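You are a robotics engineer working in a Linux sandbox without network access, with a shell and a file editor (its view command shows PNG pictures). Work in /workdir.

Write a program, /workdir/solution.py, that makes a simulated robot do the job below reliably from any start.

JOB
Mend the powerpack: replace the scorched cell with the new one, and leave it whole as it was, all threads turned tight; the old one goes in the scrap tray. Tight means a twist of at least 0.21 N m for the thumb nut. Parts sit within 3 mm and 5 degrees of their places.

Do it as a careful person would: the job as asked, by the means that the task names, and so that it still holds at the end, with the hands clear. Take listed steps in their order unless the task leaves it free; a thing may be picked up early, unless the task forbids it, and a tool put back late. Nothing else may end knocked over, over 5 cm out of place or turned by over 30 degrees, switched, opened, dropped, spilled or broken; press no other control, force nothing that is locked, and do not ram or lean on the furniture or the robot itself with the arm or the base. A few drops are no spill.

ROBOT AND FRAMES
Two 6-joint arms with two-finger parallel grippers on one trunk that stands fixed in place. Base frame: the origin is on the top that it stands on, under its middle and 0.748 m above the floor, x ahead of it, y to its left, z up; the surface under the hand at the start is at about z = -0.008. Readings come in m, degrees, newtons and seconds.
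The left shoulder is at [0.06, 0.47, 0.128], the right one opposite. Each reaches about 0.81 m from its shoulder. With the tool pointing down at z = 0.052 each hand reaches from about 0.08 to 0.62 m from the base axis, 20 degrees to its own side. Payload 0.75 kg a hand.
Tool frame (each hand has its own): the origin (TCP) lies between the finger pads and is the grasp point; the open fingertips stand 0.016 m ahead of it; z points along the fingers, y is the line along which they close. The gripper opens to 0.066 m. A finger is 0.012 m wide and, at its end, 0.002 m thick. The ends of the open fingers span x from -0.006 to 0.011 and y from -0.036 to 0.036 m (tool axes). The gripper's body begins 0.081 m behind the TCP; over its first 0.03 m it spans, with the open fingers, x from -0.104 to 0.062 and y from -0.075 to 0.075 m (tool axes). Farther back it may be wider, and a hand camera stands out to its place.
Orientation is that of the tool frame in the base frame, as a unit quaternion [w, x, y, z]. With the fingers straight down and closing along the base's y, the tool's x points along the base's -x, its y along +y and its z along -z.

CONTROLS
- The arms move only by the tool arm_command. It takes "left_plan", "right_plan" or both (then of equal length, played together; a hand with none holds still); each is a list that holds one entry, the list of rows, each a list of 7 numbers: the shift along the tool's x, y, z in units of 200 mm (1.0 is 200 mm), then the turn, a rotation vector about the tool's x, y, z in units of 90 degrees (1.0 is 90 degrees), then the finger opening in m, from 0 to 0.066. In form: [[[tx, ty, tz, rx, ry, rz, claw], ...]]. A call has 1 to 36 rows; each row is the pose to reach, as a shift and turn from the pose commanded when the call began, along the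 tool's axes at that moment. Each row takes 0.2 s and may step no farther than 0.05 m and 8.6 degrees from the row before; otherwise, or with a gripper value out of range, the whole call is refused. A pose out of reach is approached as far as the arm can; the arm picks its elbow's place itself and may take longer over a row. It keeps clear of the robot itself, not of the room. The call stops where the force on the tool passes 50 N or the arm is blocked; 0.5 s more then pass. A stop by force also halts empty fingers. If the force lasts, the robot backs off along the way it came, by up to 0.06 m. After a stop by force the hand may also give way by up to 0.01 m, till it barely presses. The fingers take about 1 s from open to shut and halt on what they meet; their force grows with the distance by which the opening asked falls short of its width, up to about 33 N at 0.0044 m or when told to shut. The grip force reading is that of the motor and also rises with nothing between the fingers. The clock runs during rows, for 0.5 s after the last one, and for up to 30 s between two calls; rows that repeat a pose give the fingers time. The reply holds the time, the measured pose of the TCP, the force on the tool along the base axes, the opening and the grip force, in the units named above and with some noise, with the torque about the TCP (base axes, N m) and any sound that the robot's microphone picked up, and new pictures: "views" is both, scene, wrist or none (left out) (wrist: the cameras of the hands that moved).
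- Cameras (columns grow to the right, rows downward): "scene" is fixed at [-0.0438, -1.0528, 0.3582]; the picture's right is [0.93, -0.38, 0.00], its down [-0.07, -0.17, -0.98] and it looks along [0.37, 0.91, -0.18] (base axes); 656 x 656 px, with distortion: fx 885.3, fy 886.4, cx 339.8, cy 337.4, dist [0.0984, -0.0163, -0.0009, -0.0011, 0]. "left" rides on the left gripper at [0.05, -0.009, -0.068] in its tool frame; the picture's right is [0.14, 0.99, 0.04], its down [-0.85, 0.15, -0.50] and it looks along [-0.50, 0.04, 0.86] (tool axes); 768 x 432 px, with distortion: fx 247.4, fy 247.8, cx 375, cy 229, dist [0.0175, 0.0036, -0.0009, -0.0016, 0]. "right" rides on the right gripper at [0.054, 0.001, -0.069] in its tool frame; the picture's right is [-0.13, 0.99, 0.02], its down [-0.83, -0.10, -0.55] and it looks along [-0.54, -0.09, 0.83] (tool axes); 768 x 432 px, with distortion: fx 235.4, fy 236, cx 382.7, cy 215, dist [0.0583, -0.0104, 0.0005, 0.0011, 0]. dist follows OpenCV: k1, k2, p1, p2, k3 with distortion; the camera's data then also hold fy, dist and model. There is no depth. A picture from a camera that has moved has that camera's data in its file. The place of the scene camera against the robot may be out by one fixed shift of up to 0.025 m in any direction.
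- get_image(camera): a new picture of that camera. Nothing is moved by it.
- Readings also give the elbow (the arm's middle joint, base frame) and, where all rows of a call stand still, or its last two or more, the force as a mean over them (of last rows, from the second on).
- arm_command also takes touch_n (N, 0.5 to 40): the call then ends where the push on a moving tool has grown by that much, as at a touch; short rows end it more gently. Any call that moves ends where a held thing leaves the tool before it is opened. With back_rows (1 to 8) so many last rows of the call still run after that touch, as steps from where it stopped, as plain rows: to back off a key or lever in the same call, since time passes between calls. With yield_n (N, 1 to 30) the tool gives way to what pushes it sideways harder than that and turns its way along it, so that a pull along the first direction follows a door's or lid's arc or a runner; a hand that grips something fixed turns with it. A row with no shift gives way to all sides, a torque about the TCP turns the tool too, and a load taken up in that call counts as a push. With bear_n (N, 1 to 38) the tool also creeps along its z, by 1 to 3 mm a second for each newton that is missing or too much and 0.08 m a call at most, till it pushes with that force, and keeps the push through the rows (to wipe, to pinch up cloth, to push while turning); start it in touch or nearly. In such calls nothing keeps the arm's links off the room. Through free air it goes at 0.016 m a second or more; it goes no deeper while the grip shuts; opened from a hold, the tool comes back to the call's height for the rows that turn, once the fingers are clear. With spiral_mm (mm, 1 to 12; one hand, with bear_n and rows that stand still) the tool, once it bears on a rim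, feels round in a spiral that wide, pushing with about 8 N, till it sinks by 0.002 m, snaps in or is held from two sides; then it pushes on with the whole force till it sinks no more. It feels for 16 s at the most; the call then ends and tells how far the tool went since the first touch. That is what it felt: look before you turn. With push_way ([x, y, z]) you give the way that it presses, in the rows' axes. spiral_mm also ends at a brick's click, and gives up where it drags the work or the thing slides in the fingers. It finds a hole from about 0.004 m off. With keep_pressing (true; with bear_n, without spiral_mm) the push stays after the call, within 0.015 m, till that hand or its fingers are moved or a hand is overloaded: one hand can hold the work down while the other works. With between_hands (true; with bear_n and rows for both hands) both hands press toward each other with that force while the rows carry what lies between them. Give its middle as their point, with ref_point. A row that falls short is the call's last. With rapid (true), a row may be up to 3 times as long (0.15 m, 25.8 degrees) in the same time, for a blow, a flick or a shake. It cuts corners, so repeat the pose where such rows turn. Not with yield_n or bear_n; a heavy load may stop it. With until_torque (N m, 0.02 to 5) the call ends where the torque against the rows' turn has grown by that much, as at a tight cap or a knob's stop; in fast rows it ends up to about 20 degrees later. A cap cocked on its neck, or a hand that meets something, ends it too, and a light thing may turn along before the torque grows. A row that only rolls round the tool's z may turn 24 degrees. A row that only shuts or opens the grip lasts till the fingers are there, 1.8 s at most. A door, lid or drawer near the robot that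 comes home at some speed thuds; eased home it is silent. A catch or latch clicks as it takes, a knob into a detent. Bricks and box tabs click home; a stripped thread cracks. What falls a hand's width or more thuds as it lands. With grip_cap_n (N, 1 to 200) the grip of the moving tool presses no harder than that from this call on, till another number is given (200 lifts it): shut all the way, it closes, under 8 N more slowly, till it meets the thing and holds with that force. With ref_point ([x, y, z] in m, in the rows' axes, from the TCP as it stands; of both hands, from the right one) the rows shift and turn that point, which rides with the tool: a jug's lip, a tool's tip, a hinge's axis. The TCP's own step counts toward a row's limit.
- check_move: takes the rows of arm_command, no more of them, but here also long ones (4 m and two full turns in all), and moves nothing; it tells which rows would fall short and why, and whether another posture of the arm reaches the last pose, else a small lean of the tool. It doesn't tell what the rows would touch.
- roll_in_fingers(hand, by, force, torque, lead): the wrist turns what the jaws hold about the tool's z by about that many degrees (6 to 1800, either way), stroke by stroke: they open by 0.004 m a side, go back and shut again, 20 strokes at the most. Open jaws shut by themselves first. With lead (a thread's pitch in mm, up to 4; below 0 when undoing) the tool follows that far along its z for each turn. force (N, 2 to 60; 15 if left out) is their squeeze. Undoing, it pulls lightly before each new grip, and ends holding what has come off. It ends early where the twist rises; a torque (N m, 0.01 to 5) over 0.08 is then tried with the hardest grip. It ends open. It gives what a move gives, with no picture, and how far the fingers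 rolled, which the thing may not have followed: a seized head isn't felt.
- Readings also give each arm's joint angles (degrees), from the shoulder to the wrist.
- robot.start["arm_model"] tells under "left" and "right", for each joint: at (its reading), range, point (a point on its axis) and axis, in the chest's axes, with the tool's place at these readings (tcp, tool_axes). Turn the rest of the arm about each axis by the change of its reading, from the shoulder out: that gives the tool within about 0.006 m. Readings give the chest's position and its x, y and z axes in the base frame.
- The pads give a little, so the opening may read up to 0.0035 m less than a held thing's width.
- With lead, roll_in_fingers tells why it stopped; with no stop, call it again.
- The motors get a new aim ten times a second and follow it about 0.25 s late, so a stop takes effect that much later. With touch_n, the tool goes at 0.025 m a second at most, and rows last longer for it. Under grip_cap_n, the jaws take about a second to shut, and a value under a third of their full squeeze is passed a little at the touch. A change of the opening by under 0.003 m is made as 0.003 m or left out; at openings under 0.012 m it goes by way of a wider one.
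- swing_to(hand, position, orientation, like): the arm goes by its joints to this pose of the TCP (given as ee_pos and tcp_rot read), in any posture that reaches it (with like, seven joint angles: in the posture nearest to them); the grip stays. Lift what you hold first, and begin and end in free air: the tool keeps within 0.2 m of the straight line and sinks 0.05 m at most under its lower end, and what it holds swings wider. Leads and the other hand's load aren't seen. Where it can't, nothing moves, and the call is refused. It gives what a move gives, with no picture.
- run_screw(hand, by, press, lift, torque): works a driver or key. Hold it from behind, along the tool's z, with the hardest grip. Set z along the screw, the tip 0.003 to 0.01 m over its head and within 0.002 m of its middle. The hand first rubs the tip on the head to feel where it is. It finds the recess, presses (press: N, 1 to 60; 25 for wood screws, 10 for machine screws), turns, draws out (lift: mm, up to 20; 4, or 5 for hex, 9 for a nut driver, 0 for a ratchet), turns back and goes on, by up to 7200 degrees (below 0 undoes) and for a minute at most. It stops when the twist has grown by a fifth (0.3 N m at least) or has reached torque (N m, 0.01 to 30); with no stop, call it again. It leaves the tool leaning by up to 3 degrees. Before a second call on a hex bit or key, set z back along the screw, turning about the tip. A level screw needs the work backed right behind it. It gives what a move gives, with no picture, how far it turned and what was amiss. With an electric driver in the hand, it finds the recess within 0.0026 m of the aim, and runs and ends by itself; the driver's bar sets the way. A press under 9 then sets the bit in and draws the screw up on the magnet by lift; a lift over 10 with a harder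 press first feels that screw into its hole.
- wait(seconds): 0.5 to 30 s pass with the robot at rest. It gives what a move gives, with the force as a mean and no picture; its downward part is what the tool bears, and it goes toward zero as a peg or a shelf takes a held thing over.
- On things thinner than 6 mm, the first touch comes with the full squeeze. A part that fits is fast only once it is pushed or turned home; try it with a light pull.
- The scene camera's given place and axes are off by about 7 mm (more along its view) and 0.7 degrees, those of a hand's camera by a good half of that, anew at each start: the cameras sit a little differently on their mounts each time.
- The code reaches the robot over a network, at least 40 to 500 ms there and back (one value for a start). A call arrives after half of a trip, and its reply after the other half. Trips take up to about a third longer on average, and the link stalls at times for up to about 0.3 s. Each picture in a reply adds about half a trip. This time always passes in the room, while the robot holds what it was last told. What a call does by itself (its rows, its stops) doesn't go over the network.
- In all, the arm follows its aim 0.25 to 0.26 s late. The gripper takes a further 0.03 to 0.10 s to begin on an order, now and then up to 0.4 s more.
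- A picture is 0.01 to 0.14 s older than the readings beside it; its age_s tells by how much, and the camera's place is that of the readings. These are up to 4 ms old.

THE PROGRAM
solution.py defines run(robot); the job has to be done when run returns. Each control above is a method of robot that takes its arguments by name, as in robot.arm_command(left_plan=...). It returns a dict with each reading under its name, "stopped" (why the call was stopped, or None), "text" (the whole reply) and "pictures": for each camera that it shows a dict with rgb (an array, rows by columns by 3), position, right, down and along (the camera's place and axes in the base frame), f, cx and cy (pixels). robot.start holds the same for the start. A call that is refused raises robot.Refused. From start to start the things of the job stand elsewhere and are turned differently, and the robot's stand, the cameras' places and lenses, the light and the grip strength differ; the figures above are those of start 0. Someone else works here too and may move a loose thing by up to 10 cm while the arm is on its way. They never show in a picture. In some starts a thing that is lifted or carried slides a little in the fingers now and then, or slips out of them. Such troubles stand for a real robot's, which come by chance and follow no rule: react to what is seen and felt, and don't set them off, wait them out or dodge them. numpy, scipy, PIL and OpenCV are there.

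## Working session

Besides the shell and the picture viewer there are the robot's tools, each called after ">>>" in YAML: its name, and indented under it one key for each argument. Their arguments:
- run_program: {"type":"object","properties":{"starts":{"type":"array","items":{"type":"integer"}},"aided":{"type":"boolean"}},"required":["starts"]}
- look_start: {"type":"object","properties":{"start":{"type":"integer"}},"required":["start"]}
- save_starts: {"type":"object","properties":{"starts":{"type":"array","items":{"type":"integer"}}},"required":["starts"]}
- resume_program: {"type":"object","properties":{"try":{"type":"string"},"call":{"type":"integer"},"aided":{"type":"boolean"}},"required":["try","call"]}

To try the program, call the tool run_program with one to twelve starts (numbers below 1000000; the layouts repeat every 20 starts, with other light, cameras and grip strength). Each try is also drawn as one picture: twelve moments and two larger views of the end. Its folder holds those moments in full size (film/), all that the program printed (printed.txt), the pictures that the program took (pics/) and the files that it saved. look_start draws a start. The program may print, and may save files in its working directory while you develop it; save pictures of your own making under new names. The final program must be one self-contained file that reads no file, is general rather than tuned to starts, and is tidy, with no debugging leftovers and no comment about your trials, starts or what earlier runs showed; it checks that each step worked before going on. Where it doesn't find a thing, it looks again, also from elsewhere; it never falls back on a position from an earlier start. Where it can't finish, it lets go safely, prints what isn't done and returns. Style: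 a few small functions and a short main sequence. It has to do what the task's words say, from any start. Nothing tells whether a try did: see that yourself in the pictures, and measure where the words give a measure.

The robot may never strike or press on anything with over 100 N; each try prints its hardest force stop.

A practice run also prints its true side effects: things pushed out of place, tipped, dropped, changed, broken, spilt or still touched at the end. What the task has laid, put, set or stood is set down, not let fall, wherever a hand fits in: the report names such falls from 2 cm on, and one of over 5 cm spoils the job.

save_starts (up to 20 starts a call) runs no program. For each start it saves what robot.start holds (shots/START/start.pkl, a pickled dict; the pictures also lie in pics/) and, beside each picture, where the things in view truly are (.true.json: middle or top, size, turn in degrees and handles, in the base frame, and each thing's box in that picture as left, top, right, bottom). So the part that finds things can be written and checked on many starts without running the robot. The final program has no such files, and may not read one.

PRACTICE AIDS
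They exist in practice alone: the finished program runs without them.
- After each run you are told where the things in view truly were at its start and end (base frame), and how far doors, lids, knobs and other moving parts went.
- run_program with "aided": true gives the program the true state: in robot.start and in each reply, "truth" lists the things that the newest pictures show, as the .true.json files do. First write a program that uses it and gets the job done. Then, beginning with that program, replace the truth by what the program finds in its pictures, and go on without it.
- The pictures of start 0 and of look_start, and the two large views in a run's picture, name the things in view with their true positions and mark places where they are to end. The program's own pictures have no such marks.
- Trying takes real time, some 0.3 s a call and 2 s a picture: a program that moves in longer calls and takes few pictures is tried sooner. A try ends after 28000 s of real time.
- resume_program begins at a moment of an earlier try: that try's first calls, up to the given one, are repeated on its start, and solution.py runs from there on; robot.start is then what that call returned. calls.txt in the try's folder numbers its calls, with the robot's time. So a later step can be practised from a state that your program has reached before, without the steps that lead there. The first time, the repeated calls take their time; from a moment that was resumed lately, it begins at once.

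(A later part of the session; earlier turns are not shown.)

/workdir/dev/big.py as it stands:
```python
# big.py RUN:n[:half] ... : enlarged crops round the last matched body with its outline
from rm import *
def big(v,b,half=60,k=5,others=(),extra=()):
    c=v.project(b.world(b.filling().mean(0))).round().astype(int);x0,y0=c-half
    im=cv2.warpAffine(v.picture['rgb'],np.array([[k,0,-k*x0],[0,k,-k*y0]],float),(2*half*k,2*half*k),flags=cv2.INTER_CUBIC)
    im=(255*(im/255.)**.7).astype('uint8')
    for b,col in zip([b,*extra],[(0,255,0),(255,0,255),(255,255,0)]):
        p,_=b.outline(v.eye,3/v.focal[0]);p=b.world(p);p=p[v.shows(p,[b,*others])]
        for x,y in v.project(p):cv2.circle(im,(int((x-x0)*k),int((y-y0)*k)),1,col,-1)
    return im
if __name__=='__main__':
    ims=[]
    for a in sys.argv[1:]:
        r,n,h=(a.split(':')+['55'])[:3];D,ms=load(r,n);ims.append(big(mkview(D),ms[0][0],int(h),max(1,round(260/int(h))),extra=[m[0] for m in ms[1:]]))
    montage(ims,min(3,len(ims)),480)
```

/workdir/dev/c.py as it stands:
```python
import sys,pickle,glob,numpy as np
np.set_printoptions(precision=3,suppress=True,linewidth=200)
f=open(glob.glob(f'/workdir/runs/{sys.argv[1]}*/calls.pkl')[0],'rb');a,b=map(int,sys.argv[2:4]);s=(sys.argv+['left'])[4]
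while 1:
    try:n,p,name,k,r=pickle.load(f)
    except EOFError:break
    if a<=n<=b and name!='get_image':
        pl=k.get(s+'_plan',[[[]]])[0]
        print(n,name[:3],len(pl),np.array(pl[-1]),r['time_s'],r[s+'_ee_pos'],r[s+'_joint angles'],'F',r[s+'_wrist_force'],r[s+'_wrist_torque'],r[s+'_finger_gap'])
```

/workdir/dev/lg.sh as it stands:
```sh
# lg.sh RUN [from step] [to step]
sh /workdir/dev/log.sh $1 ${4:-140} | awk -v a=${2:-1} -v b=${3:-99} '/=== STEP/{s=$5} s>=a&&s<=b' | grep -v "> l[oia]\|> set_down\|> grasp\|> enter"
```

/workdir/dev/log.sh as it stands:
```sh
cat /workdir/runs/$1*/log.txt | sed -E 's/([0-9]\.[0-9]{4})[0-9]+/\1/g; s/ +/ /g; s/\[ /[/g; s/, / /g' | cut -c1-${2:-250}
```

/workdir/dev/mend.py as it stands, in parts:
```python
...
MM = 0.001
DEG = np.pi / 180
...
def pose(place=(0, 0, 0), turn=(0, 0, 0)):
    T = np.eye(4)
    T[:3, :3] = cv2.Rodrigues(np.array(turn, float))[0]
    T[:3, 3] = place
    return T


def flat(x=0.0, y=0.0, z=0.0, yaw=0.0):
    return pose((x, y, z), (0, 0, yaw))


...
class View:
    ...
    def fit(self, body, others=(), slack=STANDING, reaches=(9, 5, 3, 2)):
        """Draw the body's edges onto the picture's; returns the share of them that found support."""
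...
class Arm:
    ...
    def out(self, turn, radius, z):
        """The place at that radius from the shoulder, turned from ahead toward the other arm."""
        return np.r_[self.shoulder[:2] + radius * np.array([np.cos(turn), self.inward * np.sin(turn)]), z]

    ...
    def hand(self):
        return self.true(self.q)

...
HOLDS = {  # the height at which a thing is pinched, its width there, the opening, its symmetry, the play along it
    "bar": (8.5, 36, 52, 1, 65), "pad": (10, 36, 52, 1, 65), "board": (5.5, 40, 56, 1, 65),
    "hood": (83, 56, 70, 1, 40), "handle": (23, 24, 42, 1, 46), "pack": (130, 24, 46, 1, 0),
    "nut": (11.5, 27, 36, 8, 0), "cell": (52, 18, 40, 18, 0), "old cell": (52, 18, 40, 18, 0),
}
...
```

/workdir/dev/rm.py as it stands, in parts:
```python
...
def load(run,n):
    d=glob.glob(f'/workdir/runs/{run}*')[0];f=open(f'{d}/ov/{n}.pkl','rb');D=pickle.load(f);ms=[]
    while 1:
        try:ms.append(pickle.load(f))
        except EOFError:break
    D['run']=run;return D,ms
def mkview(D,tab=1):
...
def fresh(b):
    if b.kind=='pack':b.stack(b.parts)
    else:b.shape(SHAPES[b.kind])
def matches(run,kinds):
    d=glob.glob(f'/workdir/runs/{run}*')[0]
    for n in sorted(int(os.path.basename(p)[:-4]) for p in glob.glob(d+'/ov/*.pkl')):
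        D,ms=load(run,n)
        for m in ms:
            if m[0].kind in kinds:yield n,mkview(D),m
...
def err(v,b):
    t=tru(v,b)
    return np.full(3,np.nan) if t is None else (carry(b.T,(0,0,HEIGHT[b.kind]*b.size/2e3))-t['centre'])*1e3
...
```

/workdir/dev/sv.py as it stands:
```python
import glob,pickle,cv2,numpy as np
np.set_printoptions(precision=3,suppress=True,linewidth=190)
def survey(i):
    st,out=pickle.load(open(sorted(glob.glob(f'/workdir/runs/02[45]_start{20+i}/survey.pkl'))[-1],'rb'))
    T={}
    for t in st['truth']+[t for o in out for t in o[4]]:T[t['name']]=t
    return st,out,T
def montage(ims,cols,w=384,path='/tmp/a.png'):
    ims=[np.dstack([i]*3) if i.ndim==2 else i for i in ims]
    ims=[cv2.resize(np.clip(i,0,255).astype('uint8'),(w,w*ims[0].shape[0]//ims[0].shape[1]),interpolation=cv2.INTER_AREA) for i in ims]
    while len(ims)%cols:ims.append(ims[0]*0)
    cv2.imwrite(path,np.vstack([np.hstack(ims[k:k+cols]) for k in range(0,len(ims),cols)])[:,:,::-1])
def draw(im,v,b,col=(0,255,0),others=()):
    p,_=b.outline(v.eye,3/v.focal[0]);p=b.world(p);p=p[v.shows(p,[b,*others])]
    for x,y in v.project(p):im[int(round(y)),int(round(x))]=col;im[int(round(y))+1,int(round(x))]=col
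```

View /tmp/a.png

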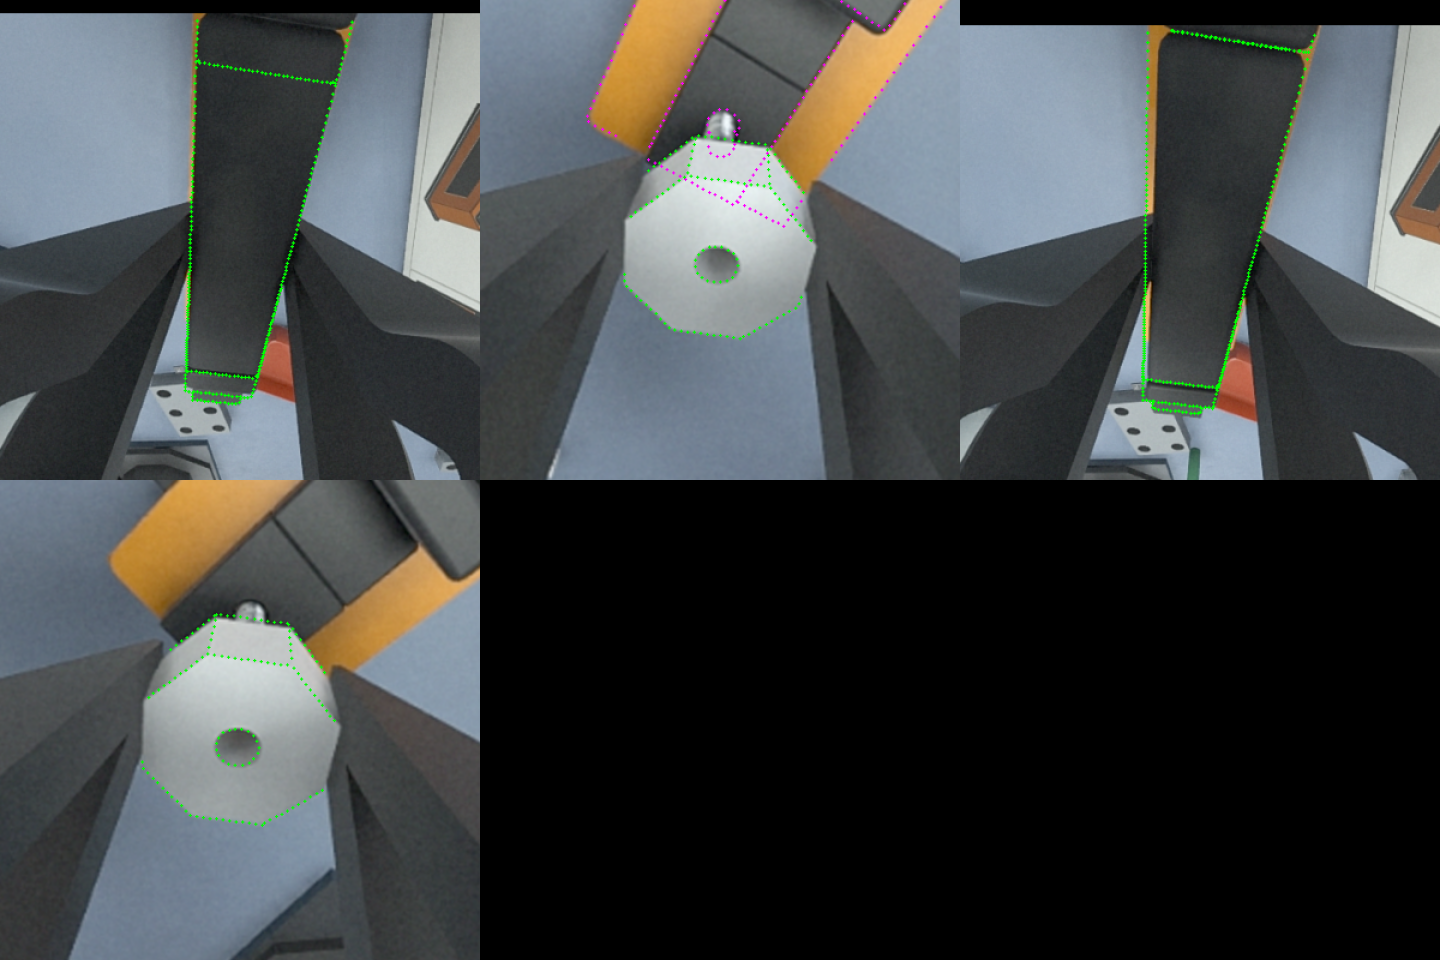

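```bash
cd /workdir/dev; cat > t7.py <<'E'
from rm import *
for run in('030','032','035'):
  for n,v,m in matches(run,['nut','handle','hood','board','pad','bar','cell','old cell']):
    b,T0,g,others,a,k,s=m
    if a and len(a[0])==6 and abs(a[0][1]-.003)<1e-6:
        G=inv(v.hand)@b.T@flat(z=HOLDS[b.kind][0]*b.size*MM);G0=inv(v.hand)@T0@flat(z=HOLDS[b.kind][0]*b.size*MM)
        print(run,n,b.kind,f'{s:.2f}',G[:3,3]*1e3,'roll %.1f pitch %.1f yaw %.1f'%(G[1,2]/DEG,G[0,2]/DEG,G[1,0]/DEG),'| before',G0[:3,3]*1e3,'gap',v.gap)
E
python t7.py
```

```text
035 112 bar 0.86 [-61.2  -0.    7.7] roll 0.3 pitch -0.3 yaw -0.1 | before [-60.9  -0.2   7.2] gap 0.0363
035 113 bar 0.87 [-61.3  -0.    8.1] roll 0.0 pitch -0.2 yaw -0.1 | before [-61.2  -0.    7.7] gap 0.0363
035 116 bar 0.86 [ 0.  -0.   7.1] roll -0.4 pitch -0.2 yaw 0.1 | before [ 2.1 -0.1  6.1] gap 0.0363
035 117 bar 0.87 [-0.3  0.   7.3] roll -0.1 pitch -0.3 yaw 0.0 | before [ 0.  -0.   7.1] gap 0.0363
035 118 bar 0.89 [-0.   0.   7.2] roll -0.1 pitch -0.9 yaw -0.0 | before [-0.3  0.   7.3] gap 0.0363
035 122 pad 0.83 [1.3 0.  8.6] roll -0.4 pitch -0.0 yaw -0.1 | before [2.7 0.7 7.8] gap 0.0363
035 123 pad 0.84 [1.9 0.1 9.1] roll 0.0 pitch 0.0 yaw -0.1 | before [1.3 0.  8.6] gap 0.0363
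035 124 pad 0.88 [2.  0.1 9. ] roll 0.1 pitch -1.4 yaw -0.1 | before [1.9 0.1 9.1] gap 0.0363
035 128 board 0.71 [ 3.8  0.  11. ] roll -0.9 pitch -0.4 yaw 0.1 | before [ 3.2  2.7 10.9] gap 0.0406
035 129 board 0.74 [ 3.8 -0.1 11. ] roll -1.0 pitch -0.3 yaw 0.2 | before [ 3.8  0.  11. ] gap 0.0406
035 130 board 0.74 [ 3.6 -0.  10.6] roll -0.6 pitch -0.9 yaw 0.3 | before [ 3.8 -0.1 11. ] gap 0.0406
035 134 hood 0.91 [1.  0.1 8.4] roll -0.3 pitch -0.0 yaw 0.1 | before [1.8 0.2 8.2] gap 0.0577
035 135 hood 0.86 [2.  0.  8.4] roll 0.2 pitch 0.4 yaw -0.0 | before [1.  0.1 8.4] gap 0.0577
035 136 hood 0.87 [2.2 0.  8.4] roll -0.2 pitch 0.4 yaw 0.1 | before [2.  0.  8.4] gap 0.0577
035 140 handle 0.65 [-1.5  0.   7.2] roll 0.2 pitch -0.4 yaw 0.1 | before [ 2.1 -2.3  7. ] gap 0.0238
035 141 handle 0.65 [-2.5  0.   7.5] roll 0.2 pitch -0.4 yaw 0.1 | before [-1.5  0.   7.2] gap 0.0238
035 142 handle 0.63 [-3.  -0.1  6.2] roll 0.8 pitch -0.8 yaw 0.4 | before [-2.5  0.   7.5] gap 0.0234
035 143 handle 0.63 [ 0.  -0.   5.2] roll 0.3 pitch -0.6 yaw 0.1 | before [-3.  -0.1  6.2] gap 0.023
035 144 handle 0.64 [ 0.2 -0.   4.8] roll 0.2 pitch -1.0 yaw -0.1 | before [ 0.  -0.   5.2] gap 0.0226
035 145 handle 0.63 [-2.4 -0.   4.4] roll 0.2 pitch -1.1 yaw -0.2 | before [ 0.2 -0.   4.8] gap 0.0226
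035 149 nut 0.56 [-2.7  0.1  9.4] roll -0.1 pitch 1.2 yaw -0.2 | before [-1.9  1.   8. ] gap 0.0269
035 150 nut 0.69 [-2.5  0.   9.2] roll -0.2 pitch 1.1 yaw 0.2 | before [-2.7  0.1  9.4] gap 0.0269
035 151 nut 0.77 [-2.5  0.   9.1] roll -0.2 pitch 2.6 yaw -0.1 | before [-2.5  0.   9.2] gap 0.0269
```

```bash
cd /workdir/dev; python c.py 032 79 99 | cut -d']' -f2-3,5-; python c.py 032 117 137 | cut -d']' -f2-3,5-
```

```text
 208.6 [0.2697, 0.0396, 0.1349] [64.9, 23.3, 0.0, 75.5, -2.2, 78.6, -133.6] [-0.25, 0.0, -0.02] 0.0269
 212.3 [0.2695, 0.0394, 0.1355] [64.9, 23.2, 0.0, 75.5, -2.1, 78.6, 157.1] [-0.16, -0.11, -0.05] 0.0269
 217.7 [0.2693, 0.0397, 0.1355] [64.9, 23.2, 0.0, 75.5, -2.2, 78.7, -157.2] [-0.36, -0.08, 0.02] 0.0269
 221.6 [0.2695, 0.0399, 0.1365] [64.9, 23.2, 0.0, 75.4, -2.2, 78.9, 157.4] [0.29, 0.03, -0.05] 0.0269
 226.9 [0.2696, 0.0396, 0.1363] [64.9, 23.2, 0.0, 75.4, -2.2, 78.7, -157.4] [-0.17, -0.02, -0.02] 0.0269
 230.9 [0.2697, 0.0396, 0.1372] [64.9, 23.1, 0.0, 75.4, -2.1, 78.8, 157.3] [0.39, 0.26, -0.04] 0.0269
 236.2 [0.2699, 0.0396, 0.1375] [64.9, 23.1, 0.0, 75.3, -2.2, 78.8, -157.3] [-0.03, -0.11, -0.07] 0.0269
 240.2 [0.2698, 0.0394, 0.1382] [64.9, 23.1, 0.0, 75.2, -2.1, 79.0, 157.1] [0.41, 0.16, 0.01] 0.0269
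 245.5 [0.2703, 0.0391, 0.1384] [64.9, 23.1, 0.0, 75.2, -2.2, 78.8, -157.4] [0.05, 0.16, 0.03] 0.0269
 249.4 [0.2693, 0.0388, 0.1392] [65.0, 22.9, 0.0, 75.4, -2.2, 78.6, 157.5] [0.3, 0.08, -0.01] 0.0269
 254.6 [0.2704, 0.0392, 0.1393] [64.9, 22.9, 0.0, 75.4, -2.2, 78.6, -157.2] [0.05, 0.17, 0.01] 0.0269
 258.6 [0.2682, 0.0391, 0.1399] [65.1, 22.7, 0.0, 75.6, -2.1, 78.6, 157.4] [0.34, 0.09, -0.01] 0.0269
 263.7 [0.2685, 0.0394, 0.1404] [65.0, 22.7, 0.0, 75.4, -2.1, 78.8, -157.2] [0.27, 0.16, 0.03] 0.0269
 267.7 [0.2682, 0.0396, 0.1408] [65.0, 22.5, 0.0, 75.5, -2.0, 78.8, 157.1] [0.17, 0.01, -0.03] 0.0269
 272.6 [0.2688, 0.0397, 0.1408] [64.9, 22.5, 0.0, 75.5, -2.0, 78.7, -157.3] [0.12, -0.02, 0.04] 0.0269
 276.5 [0.2683, 0.0396, 0.141] [65.0, 22.5, 0.0, 75.5, -2.0, 78.7, 157.3] [0.19, 0.21, 0.01] 0.0269
 281.5 [0.2695, 0.0395, 0.1412] [64.9, 22.5, 0.0, 75.6, -2.2, 78.5, -157.4] [0.16, 0.02, 0.04] 0.0269
 285.4 [0.2679, 0.0388, 0.1417] [65.1, 22.5, 0.0, 75.5, -2.1, 78.6, 157.5] [0.06, 0.08, 0.03] 0.0269
 290.7 [0.2692, 0.0396, 0.142] [65.0, 22.5, 0.0, 75.4, -2.2, 78.8, -157.3] [-0.25, -0.1, 0.0] 0.0269
 294.7 [0.2684, 0.0392, 0.142] [65.0, 22.5, 0.0, 75.4, -2.1, 78.8, 157.2] [0.19, 0.02, -0.04] 0.0269
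 296.4 [0.2686, 0.04, 0.1661] [65.0, 22.1, 0.0, 71.4, -2.1, 83.4, 157.2] [-0.32, -0.07, 0.01] 0.0269
 346.7 [0.3134, 0.2206, 0.1339] [45.6, 0.5, 0.0, 107.8, -2.0, 69.2, -130.1] [0.24, 0.34, 0.01] 0.0269
 350.4 [0.3133, 0.2207, 0.1344] [45.7, 0.4, 0.0, 107.8, -2.2, 69.2, 157.4] [0.11, -0.03, -0.02] 0.0269
 355.7 [0.3135, 0.2205, 0.1344] [45.7, 0.4, 0.0, 107.8, -2.2, 69.2, -157.1] [0.45, 0.17, 0.0] 0.0269
 359.6 [0.3134, 0.2203, 0.1353] [45.7, 0.2, 0.0, 107.8, -2.1, 69.2, 157.0] [0.29, -0.05, -0.04] 0.0269
 365.0 [0.3133, 0.2204, 0.1353] [45.6, 0.2, 0.0, 107.8, -2.1, 69.2, -157.2] [0.15, 0.07, 0.04] 0.0269
 368.9 [0.3133, 0.2205, 0.1361] [45.7, 0.1, 0.0, 107.8, -2.1, 69.2, 157.4] [0.4, 0.07, 0.02] 0.0269
 374.2 [0.3136, 0.2205, 0.136] [45.5, 0.1, 0.0, 107.8, -1.9, 69.1, -157.5] [0.25, 0.2, 0.04] 0.0269
 378.1 [0.3135, 0.2205, 0.1367] [45.6, 0.0, 0.0, 107.8, -2.0, 69.1, 157.0] [0.34, -0.01, -0.03] 0.0269
 383.5 [0.314, 0.2206, 0.1367] [45.5, 0.0, 0.0, 107.8, -2.0, 69.0, -157.4] [0.27, 0.23, 0.02] 0.0269
 387.4 [0.3135, 0.2203, 0.1374] [45.7, -0.1, 0.0, 107.8, -2.1, 69.1, 157.5] [0.17, 0.1, -0.01] 0.0269
 392.8 [0.3134, 0.2208, 0.1373] [45.6, -0.1, 0.0, 107.8, -2.1, 69.2, -157.2] [0.33, 0.23, 0.09] 0.0269
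 396.7 [0.3134, 0.2205, 0.1381] [45.7, -0.2, 0.0, 107.8, -2.2, 69.2, 157.5] [0.21, 0.04, -0.03] 0.0269
 402.0 [0.3135, 0.2207, 0.138] [45.6, -0.2, 0.0, 107.8, -2.1, 69.2, -157.4] [0.22, 0.17, 0.04] 0.0269
 405.9 [0.3136, 0.2208, 0.1386] [45.7, -0.3, 0.0, 107.8, -2.2, 69.3, 157.3] [0.18, 0.1, 0.02] 0.0269
 411.3 [0.314, 0.2208, 0.1386] [45.6, -0.3, 0.0, 107.8, -2.1, 69.2, -157.5] [0.18, 0.26, 0.03] 0.0269
 415.2 [0.3136, 0.2209, 0.139] [45.6, -0.4, 0.0, 107.8, -2.0, 69.3, 157.4] [0.15, 0.29, 0.05] 0.0269
 420.5 [0.3139, 0.221, 0.139] [45.6, -0.4, 0.0, 107.8, -2.1, 69.2, -157.5] [0.15, 0.24, 0.0] 0.0269
 424.4 [0.3134, 0.221, 0.1396] [45.5, -0.4, 0.0, 107.8, -1.9, 69.3, 157.0] [0.1, 0.07, -0.02] 0.0269
 429.8 [0.3138, 0.2208, 0.1395] [45.6, -0.4, 0.0, 107.8, -2.1, 69.1, -157.2] [0.19, 0.28, 0.08] 0.0269
 433.7 [0.3134, 0.2207, 0.1399] [45.6, -0.5, 0.0, 107.8, -2.1, 69.2, 157.4] [0.15, 0.24, -0.01] 0.0269
 435.6 [0.3131, 0.2215, 0.1669] [45.6, -2.0, 0.0, 104.3, -2.1, 74.2, 157.4] [-0.02, 0.0, 0.01] 0.0269
```

```bash
cd /workdir/dev; cat > t8.py <<'E'
from rm import *
from big import big
import time
def centred(grip):
    T = pose(turn=np.cross(grip[:3, 1], (0, np.sign(grip[1, 1]), 0))) @ grip
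    return flat(y=-T[1, 3]) @ T
S=np.array([2*MM,.3*MM,2*MM,.5*DEG,1.5*DEG,.3*DEG]);ims=[]
for run,n in [('032',41),('032',42)]+[('035',k) for k in range(140,146)]:
    D,ms=load(run,n);v=mkview(D);b,T0,g,others,a,k,s=ms[0];fresh(b)
    T0=v.hand@centred(inv(v.hand)@T0);out=[]
    t=time.time()
    for x in(-6,-3,0,3,6):
        b.T=T0@flat(x*MM);s=v.fit(b,others,S);G=inv(v.hand)@b.T@flat(z=HOLDS[b.kind][0]*b.size*MM);out.append((s,b.T,f'{s:.2f}:({G[0,3]*1e3:.1f} {G[2,3]*1e3:.1f} {G[0,2]/DEG:.1f})'))
    b.T=max(out,key=lambda o:o[0])[1]
    print(run,n,*[o[2] for o in out],err(v,b),round(time.time()-t,2))
    if n in(41,140,141):ims.append(big(v,b,190,3))
montage(ims,3,640)
E
python t8.py
```

```text
032 41 0.71:(9.0 7.3 -0.1) 0.55:(4.0 6.9 1.2) 0.60:(3.1 6.8 1.0) 0.65:(-0.7 7.3 0.0) 0.65:(-3.6 7.4 -0.6) [-10.1   2.3  -1.2] 0.05
032 42 0.57:(4.9 11.3 0.9) 0.58:(4.1 11.4 0.7) 0.64:(2.8 11.5 0.4) 0.68:(-2.0 11.8 -0.7) 0.53:(-6.6 11.4 0.2) [-3.3 -5.6  0.3] 0.05
035 140 0.69:(10.3 7.3 -0.4) 0.56:(4.9 6.8 1.1) 0.62:(3.8 6.8 0.9) 0.66:(-1.7 7.3 -0.4) 0.66:(-2.2 7.4 -0.5) [-15.5  -5.6  -1.8] 0.05
035 141 0.62:(4.2 6.9 1.1) 0.62:(2.0 7.2 0.6) 0.60:(0.1 7.5 0.0) 0.65:(-3.0 7.6 -0.6) 0.62:(-7.2 7.4 -0.3) [-12.6 -11.2  -1.7] 0.05
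035 142 0.60:(4.6 6.3 -1.2) 0.56:(0.6 5.9 -0.1) 0.62:(-0.3 6.1 -0.4) 0.60:(-3.5 6.3 -1.0) 0.50:(-7.7 6.4 -1.0) [-12.   -9.1  -2. ] 0.08
035 143 0.56:(3.6 4.7 0.3) 0.57:(0.4 5.1 -0.5) 0.63:(-2.4 5.2 -0.9) 0.56:(-6.3 5.4 -1.2) 0.52:(-7.7 5.7 -1.7) [-13.2 -10.7  -1.7] 0.08
035 144 0.62:(5.3 4.8 -1.5) 0.58:(3.6 4.3 -0.2) 0.65:(0.3 4.7 -1.0) 0.63:(-2.4 4.8 -1.4) 0.56:(-6.3 5.2 -1.9) [-12.7  -7.3  -1.8] 0.07
035 145 0.66:(9.4 4.3 -1.1) 0.57:(4.2 3.9 0.2) 0.56:(0.3 4.3 -0.7) 0.63:(-3.1 4.6 -1.4) 0.55:(-6.3 4.7 -1.6) [-9.9  1.1 -1.4] 0.07
```

View /tmp/a.png

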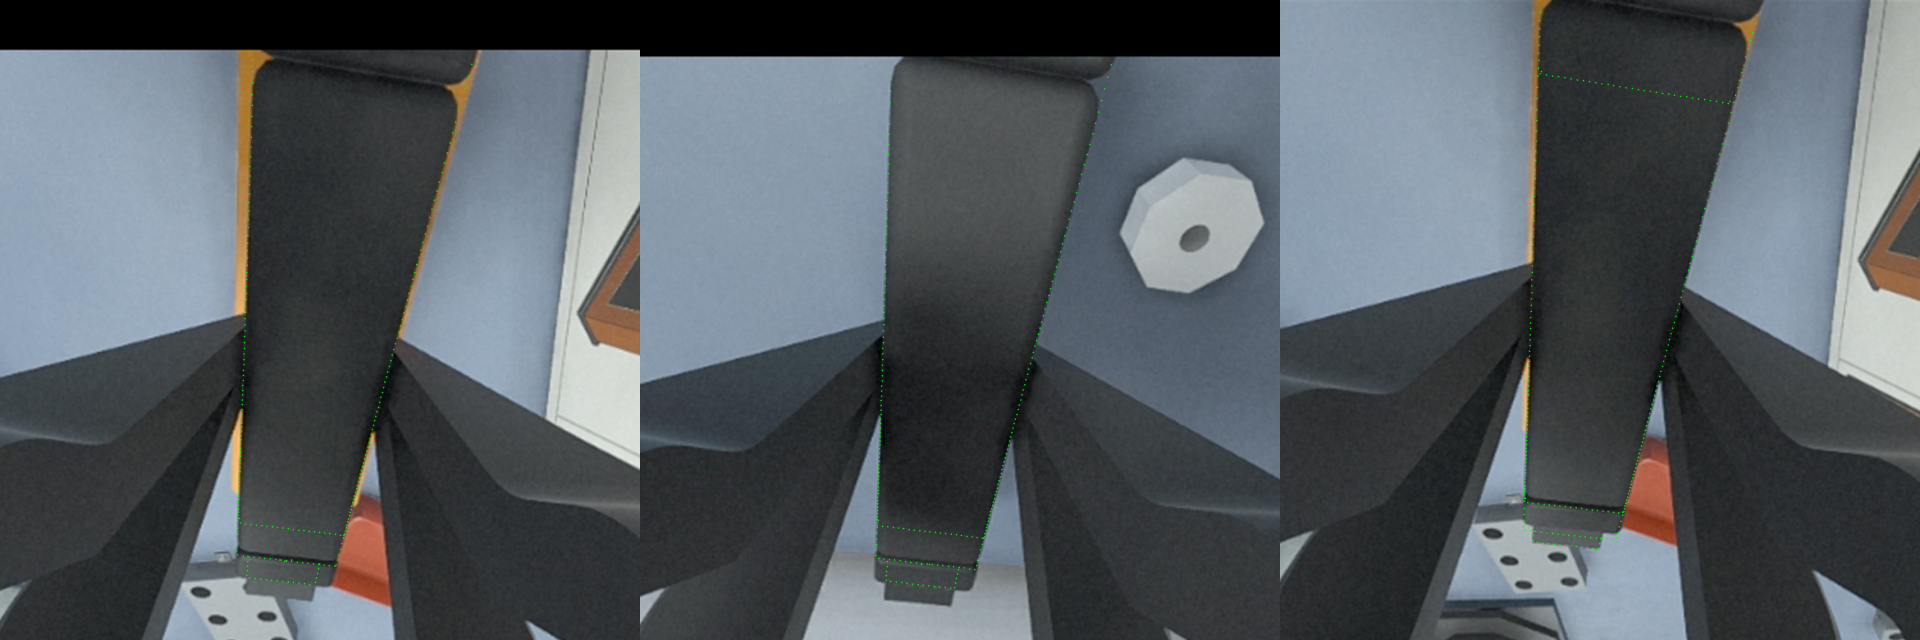

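```bash
cd /workdir; sh dev/lg.sh 035 11 14 120 | grep -v "set_claw\|spot" | tail -62
```

```text
[453 p111] dip [0.1 -1. -1.2 -0.5 -0.1 0.1] lag-0.14
[456 p112] match bar 0.86 c1.00 d [0.3 0.2 -0.5 -0.2 -0.2 0. ] err[-13.6 -3. 11.4] tilt6
[458 p113] match bar 0.87 c0.96 d [0. 0. -0.3 0.2 -0. 0. ] err[-14.3 -4.4 9.1] tilt5
[460 p113] dip [0.2 -0.4 0.6 -0.3 -0. 0.2] lag0.92
[463 p114] match bar 0.94 c1.00 d [-0.3 0.3 1.6 0. 0.4 -0. ] err[-14.5 -4. 1.3] tilt0
[465 p115] match bar 0.89 c1.00 d [-0.7 0.1 -0. 0. 0.2 0.1] err[-14.8 -3.3 1.3] tilt0
[467 p115] settle [0.3 0.1 0. -0.4 -0.4 -0.1]
[469 p115] dip [-0.5 0.6 -1.9 -0.2 -0.1 -0.1] lag-0.23
[472 p116] match bar 0.86 c1.00 d [2.1 0.2 -1.1 0.4 -0.1 -0. ] err[-13.5 -5.4 9. ] tilt5
[474 p117] match bar 0.87 c1.00 d [0.3 -0. -0.1 -0.3 0.1 -0.1] err[-12.1 -7.1 -0.3] tilt0
 [-0.1 0. 0. ]] t1318
[478 p117] settle [0.1 0.3 -0. -0.3 -0.1 -0.2]
[479 p117] dip [0.3 0.3 -0.9 -0.2 -0. -0.3] lag0.90
[480 p117] wiggle [281.5 131.4 133.2 -103.9]
[481 p118] match bar 0.89 c1.00 d [-0.4 0. 0.1 -0. 0.7 -0. ] err[-12.6 -6.5 2.2] tilt1
[482 p118] slide [-1. -0.5 0.5 -0.3 0.1 0.1] lag0.03
[483 p118] dip [-1.3 -0.7 -1. 0.6 0.6 0. ] lag0.94
[484 p118] === STEP 12 put_on pad t1346 cpu9
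[486 p119] match pack 0.92 c1.00 d [-1.1 -0.8 1.3 0.3 0.2 0. ] err[-12.2 -4.2 1. ] tilt0
[488 p120] match pad 0.94 c1.00 d [-1.3 -0.3 2.8 -0. 0. 0.1] err[-14.1 -3.5 2.5] tilt0
[490 p121] match pad 0.93 c1.00 d [0.1 0.3 -0.4 -0. -0. -0. ] err[-14. -3.2 2.1] tilt0
[493 p121] settle [-0.3 0.2 0. -0.2 -0. 0.2]
[495 p121] dip [-0.5 -0.4 -0.2 -0.4 -0.1 0. ] lag0.06
[498 p122] match pad 0.83 c1.00 d [1.4 -0.7 -0.8 -0.1 -0.1 0. ] err[-11.3 -3.7 4.4] tilt7
[500 p123] match pad 0.84 c1.00 d [-0.5 -0. -0.5 -0.4 -0.1 0. ] err[-11.6 -4.5 -0.4] tilt0
 [-0.1 0. 0. ]] t1385
[507 p123] settle [0.1 -1. 0. -0.9 -0.2 0. ]
[508 p123] dip [0.1 -1. -7.6 0. 0.3 0.1] lag-0.04
[509 p124] match pad 0.88 c1.00 d [-0.4 -0. 0.1 -0.1 1.5 -0.1] err[-11.7 -5.2 3.4] tilt2
[510 p124] slide [0.3 0.6 1.4 -0.2 -0.1 0. ] lag0.18
[511 p124] dip [0.4 0.4 -1.7 0.8 0.6 -0.1] lag0.81
[512 p124] === STEP 13 put_on board t1413 cpu11
[514 p125] match pack 0.93 c1.00 d [-1.1 0.7 1.9 0.2 0. 0. ] err[-12. -3.6 1.6] tilt0
[516 p126] match board 0.70 c0.67 d [0.7 -1. -0.1 0. -0.2 0.1] err[-10.5 -3.4 -0.4] tilt0
[518 p127] match board 0.69 c0.70 d [-0.6 0.1 0.7 -0. -0. 0.1] err[-11.1 -3.3 0.3] tilt0
[525 p127] settle [0.6 -0.2 0. -0.4 -0.4 -0.5]
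[527 p127] dip [0.8 -2.6 3.2 -1.3 -0.6 -0.3] lag1.04
[530 p128] match board 0.71 c0.43 d [-0.6 -2.7 0. -0.3 -0.4 -0. ] err[-11. -4.4 6.9] tilt9
[532 p129] match board 0.74 c0.50 d [-0. -0.1 -0. 0.1 -0.1 0.1] err[-11.1 -5.6 -0.4] tilt0
 [-0.1 0. 0. ]] t1464
[539 p129] settle [-0.3 0.3 -0. -0.2 0. -0.2]
[540 p129] dip [-0.1 0.1 -2.5 0. 0.2 -0.2] lag0.68
[541 p129] wiggle [279.6 129.5 135.7 -104.3]
[542 p130] match board 0.74 c0.50 d [0.2 -0. 0.3 -0.4 0.6 0.1] err[-11.9 -4.8 2.3] tilt2
[543 p130] slide [-1. -1.2 -0.4 -0.2 -0. -0.3] lag-0.12
[544 p130] dip [-1. -1.4 -2.8 0.5 0.6 -0.2] lag0.85
[545 p130] === STEP 14 put_on hood t1500 cpu14
[547 p131] match pack 0.70 c0.58 d [1.1 -0.5 0.1 0.1 -0. -0.5] err[-12.3 -4.6 -0.2] tilt0
[549 p132] match hood 0.90 c1.00 d [-2. 0.3 0.8 -0. 0.5 -0. ] err[-9.7 -5.1 0.5] tilt0
[551 p133] match hood 0.86 c1.00 d [-0.9 0.1 -0.5 0. 0.6 -0. ] err[-9.8 -5. -0. ] tilt0
[555 p133] settle [-0.4 0.2 0. -0.3 0.6 0. ]
[557 p133] dip [-1.1 -0.2 0.1 -0.3 0.5 -0. ] lag0.06
[560 p134] match hood 0.91 c1.00 d [0. -0.1 -0.2 0. 0.5 0.1] err[-2.3 -6.8 14.4] tilt7
[562 p135] match hood 0.86 c1.00 d [-0.4 -0.7 -0. -0.5 -0.4 -0.1] err[-12.4 -5.1 1. ] tilt1
[563 p135] settle [0.2 0.1 -0. -0.1 0.5 -0.2]
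[564 p135] slide [-0.7 0.9 -0.2 0.2 0.3 0.1] lag-0.15
 [-0.1 0. 0.1]] t1548
[569 p135] settle [-0.4 0. 0. -0.2 -0.3 0.1]
[570 p135] dip [-0. 0.3 -7.2 0.6 0.1 -0. ] lag0.02
[571 p136] match hood 0.87 c0.48 d [-0.2 0.6 -0. 0.3 -0. 0.1] err[-12.1 -4. 1.5] tilt1
[572 p136] slide [0. 0.3 0.4 0.1 -0.1 0.1] lag-0.07
[573 p136] dip [-0.2 0. 0.1 0.5 0.4 0.1] lag1.23
```

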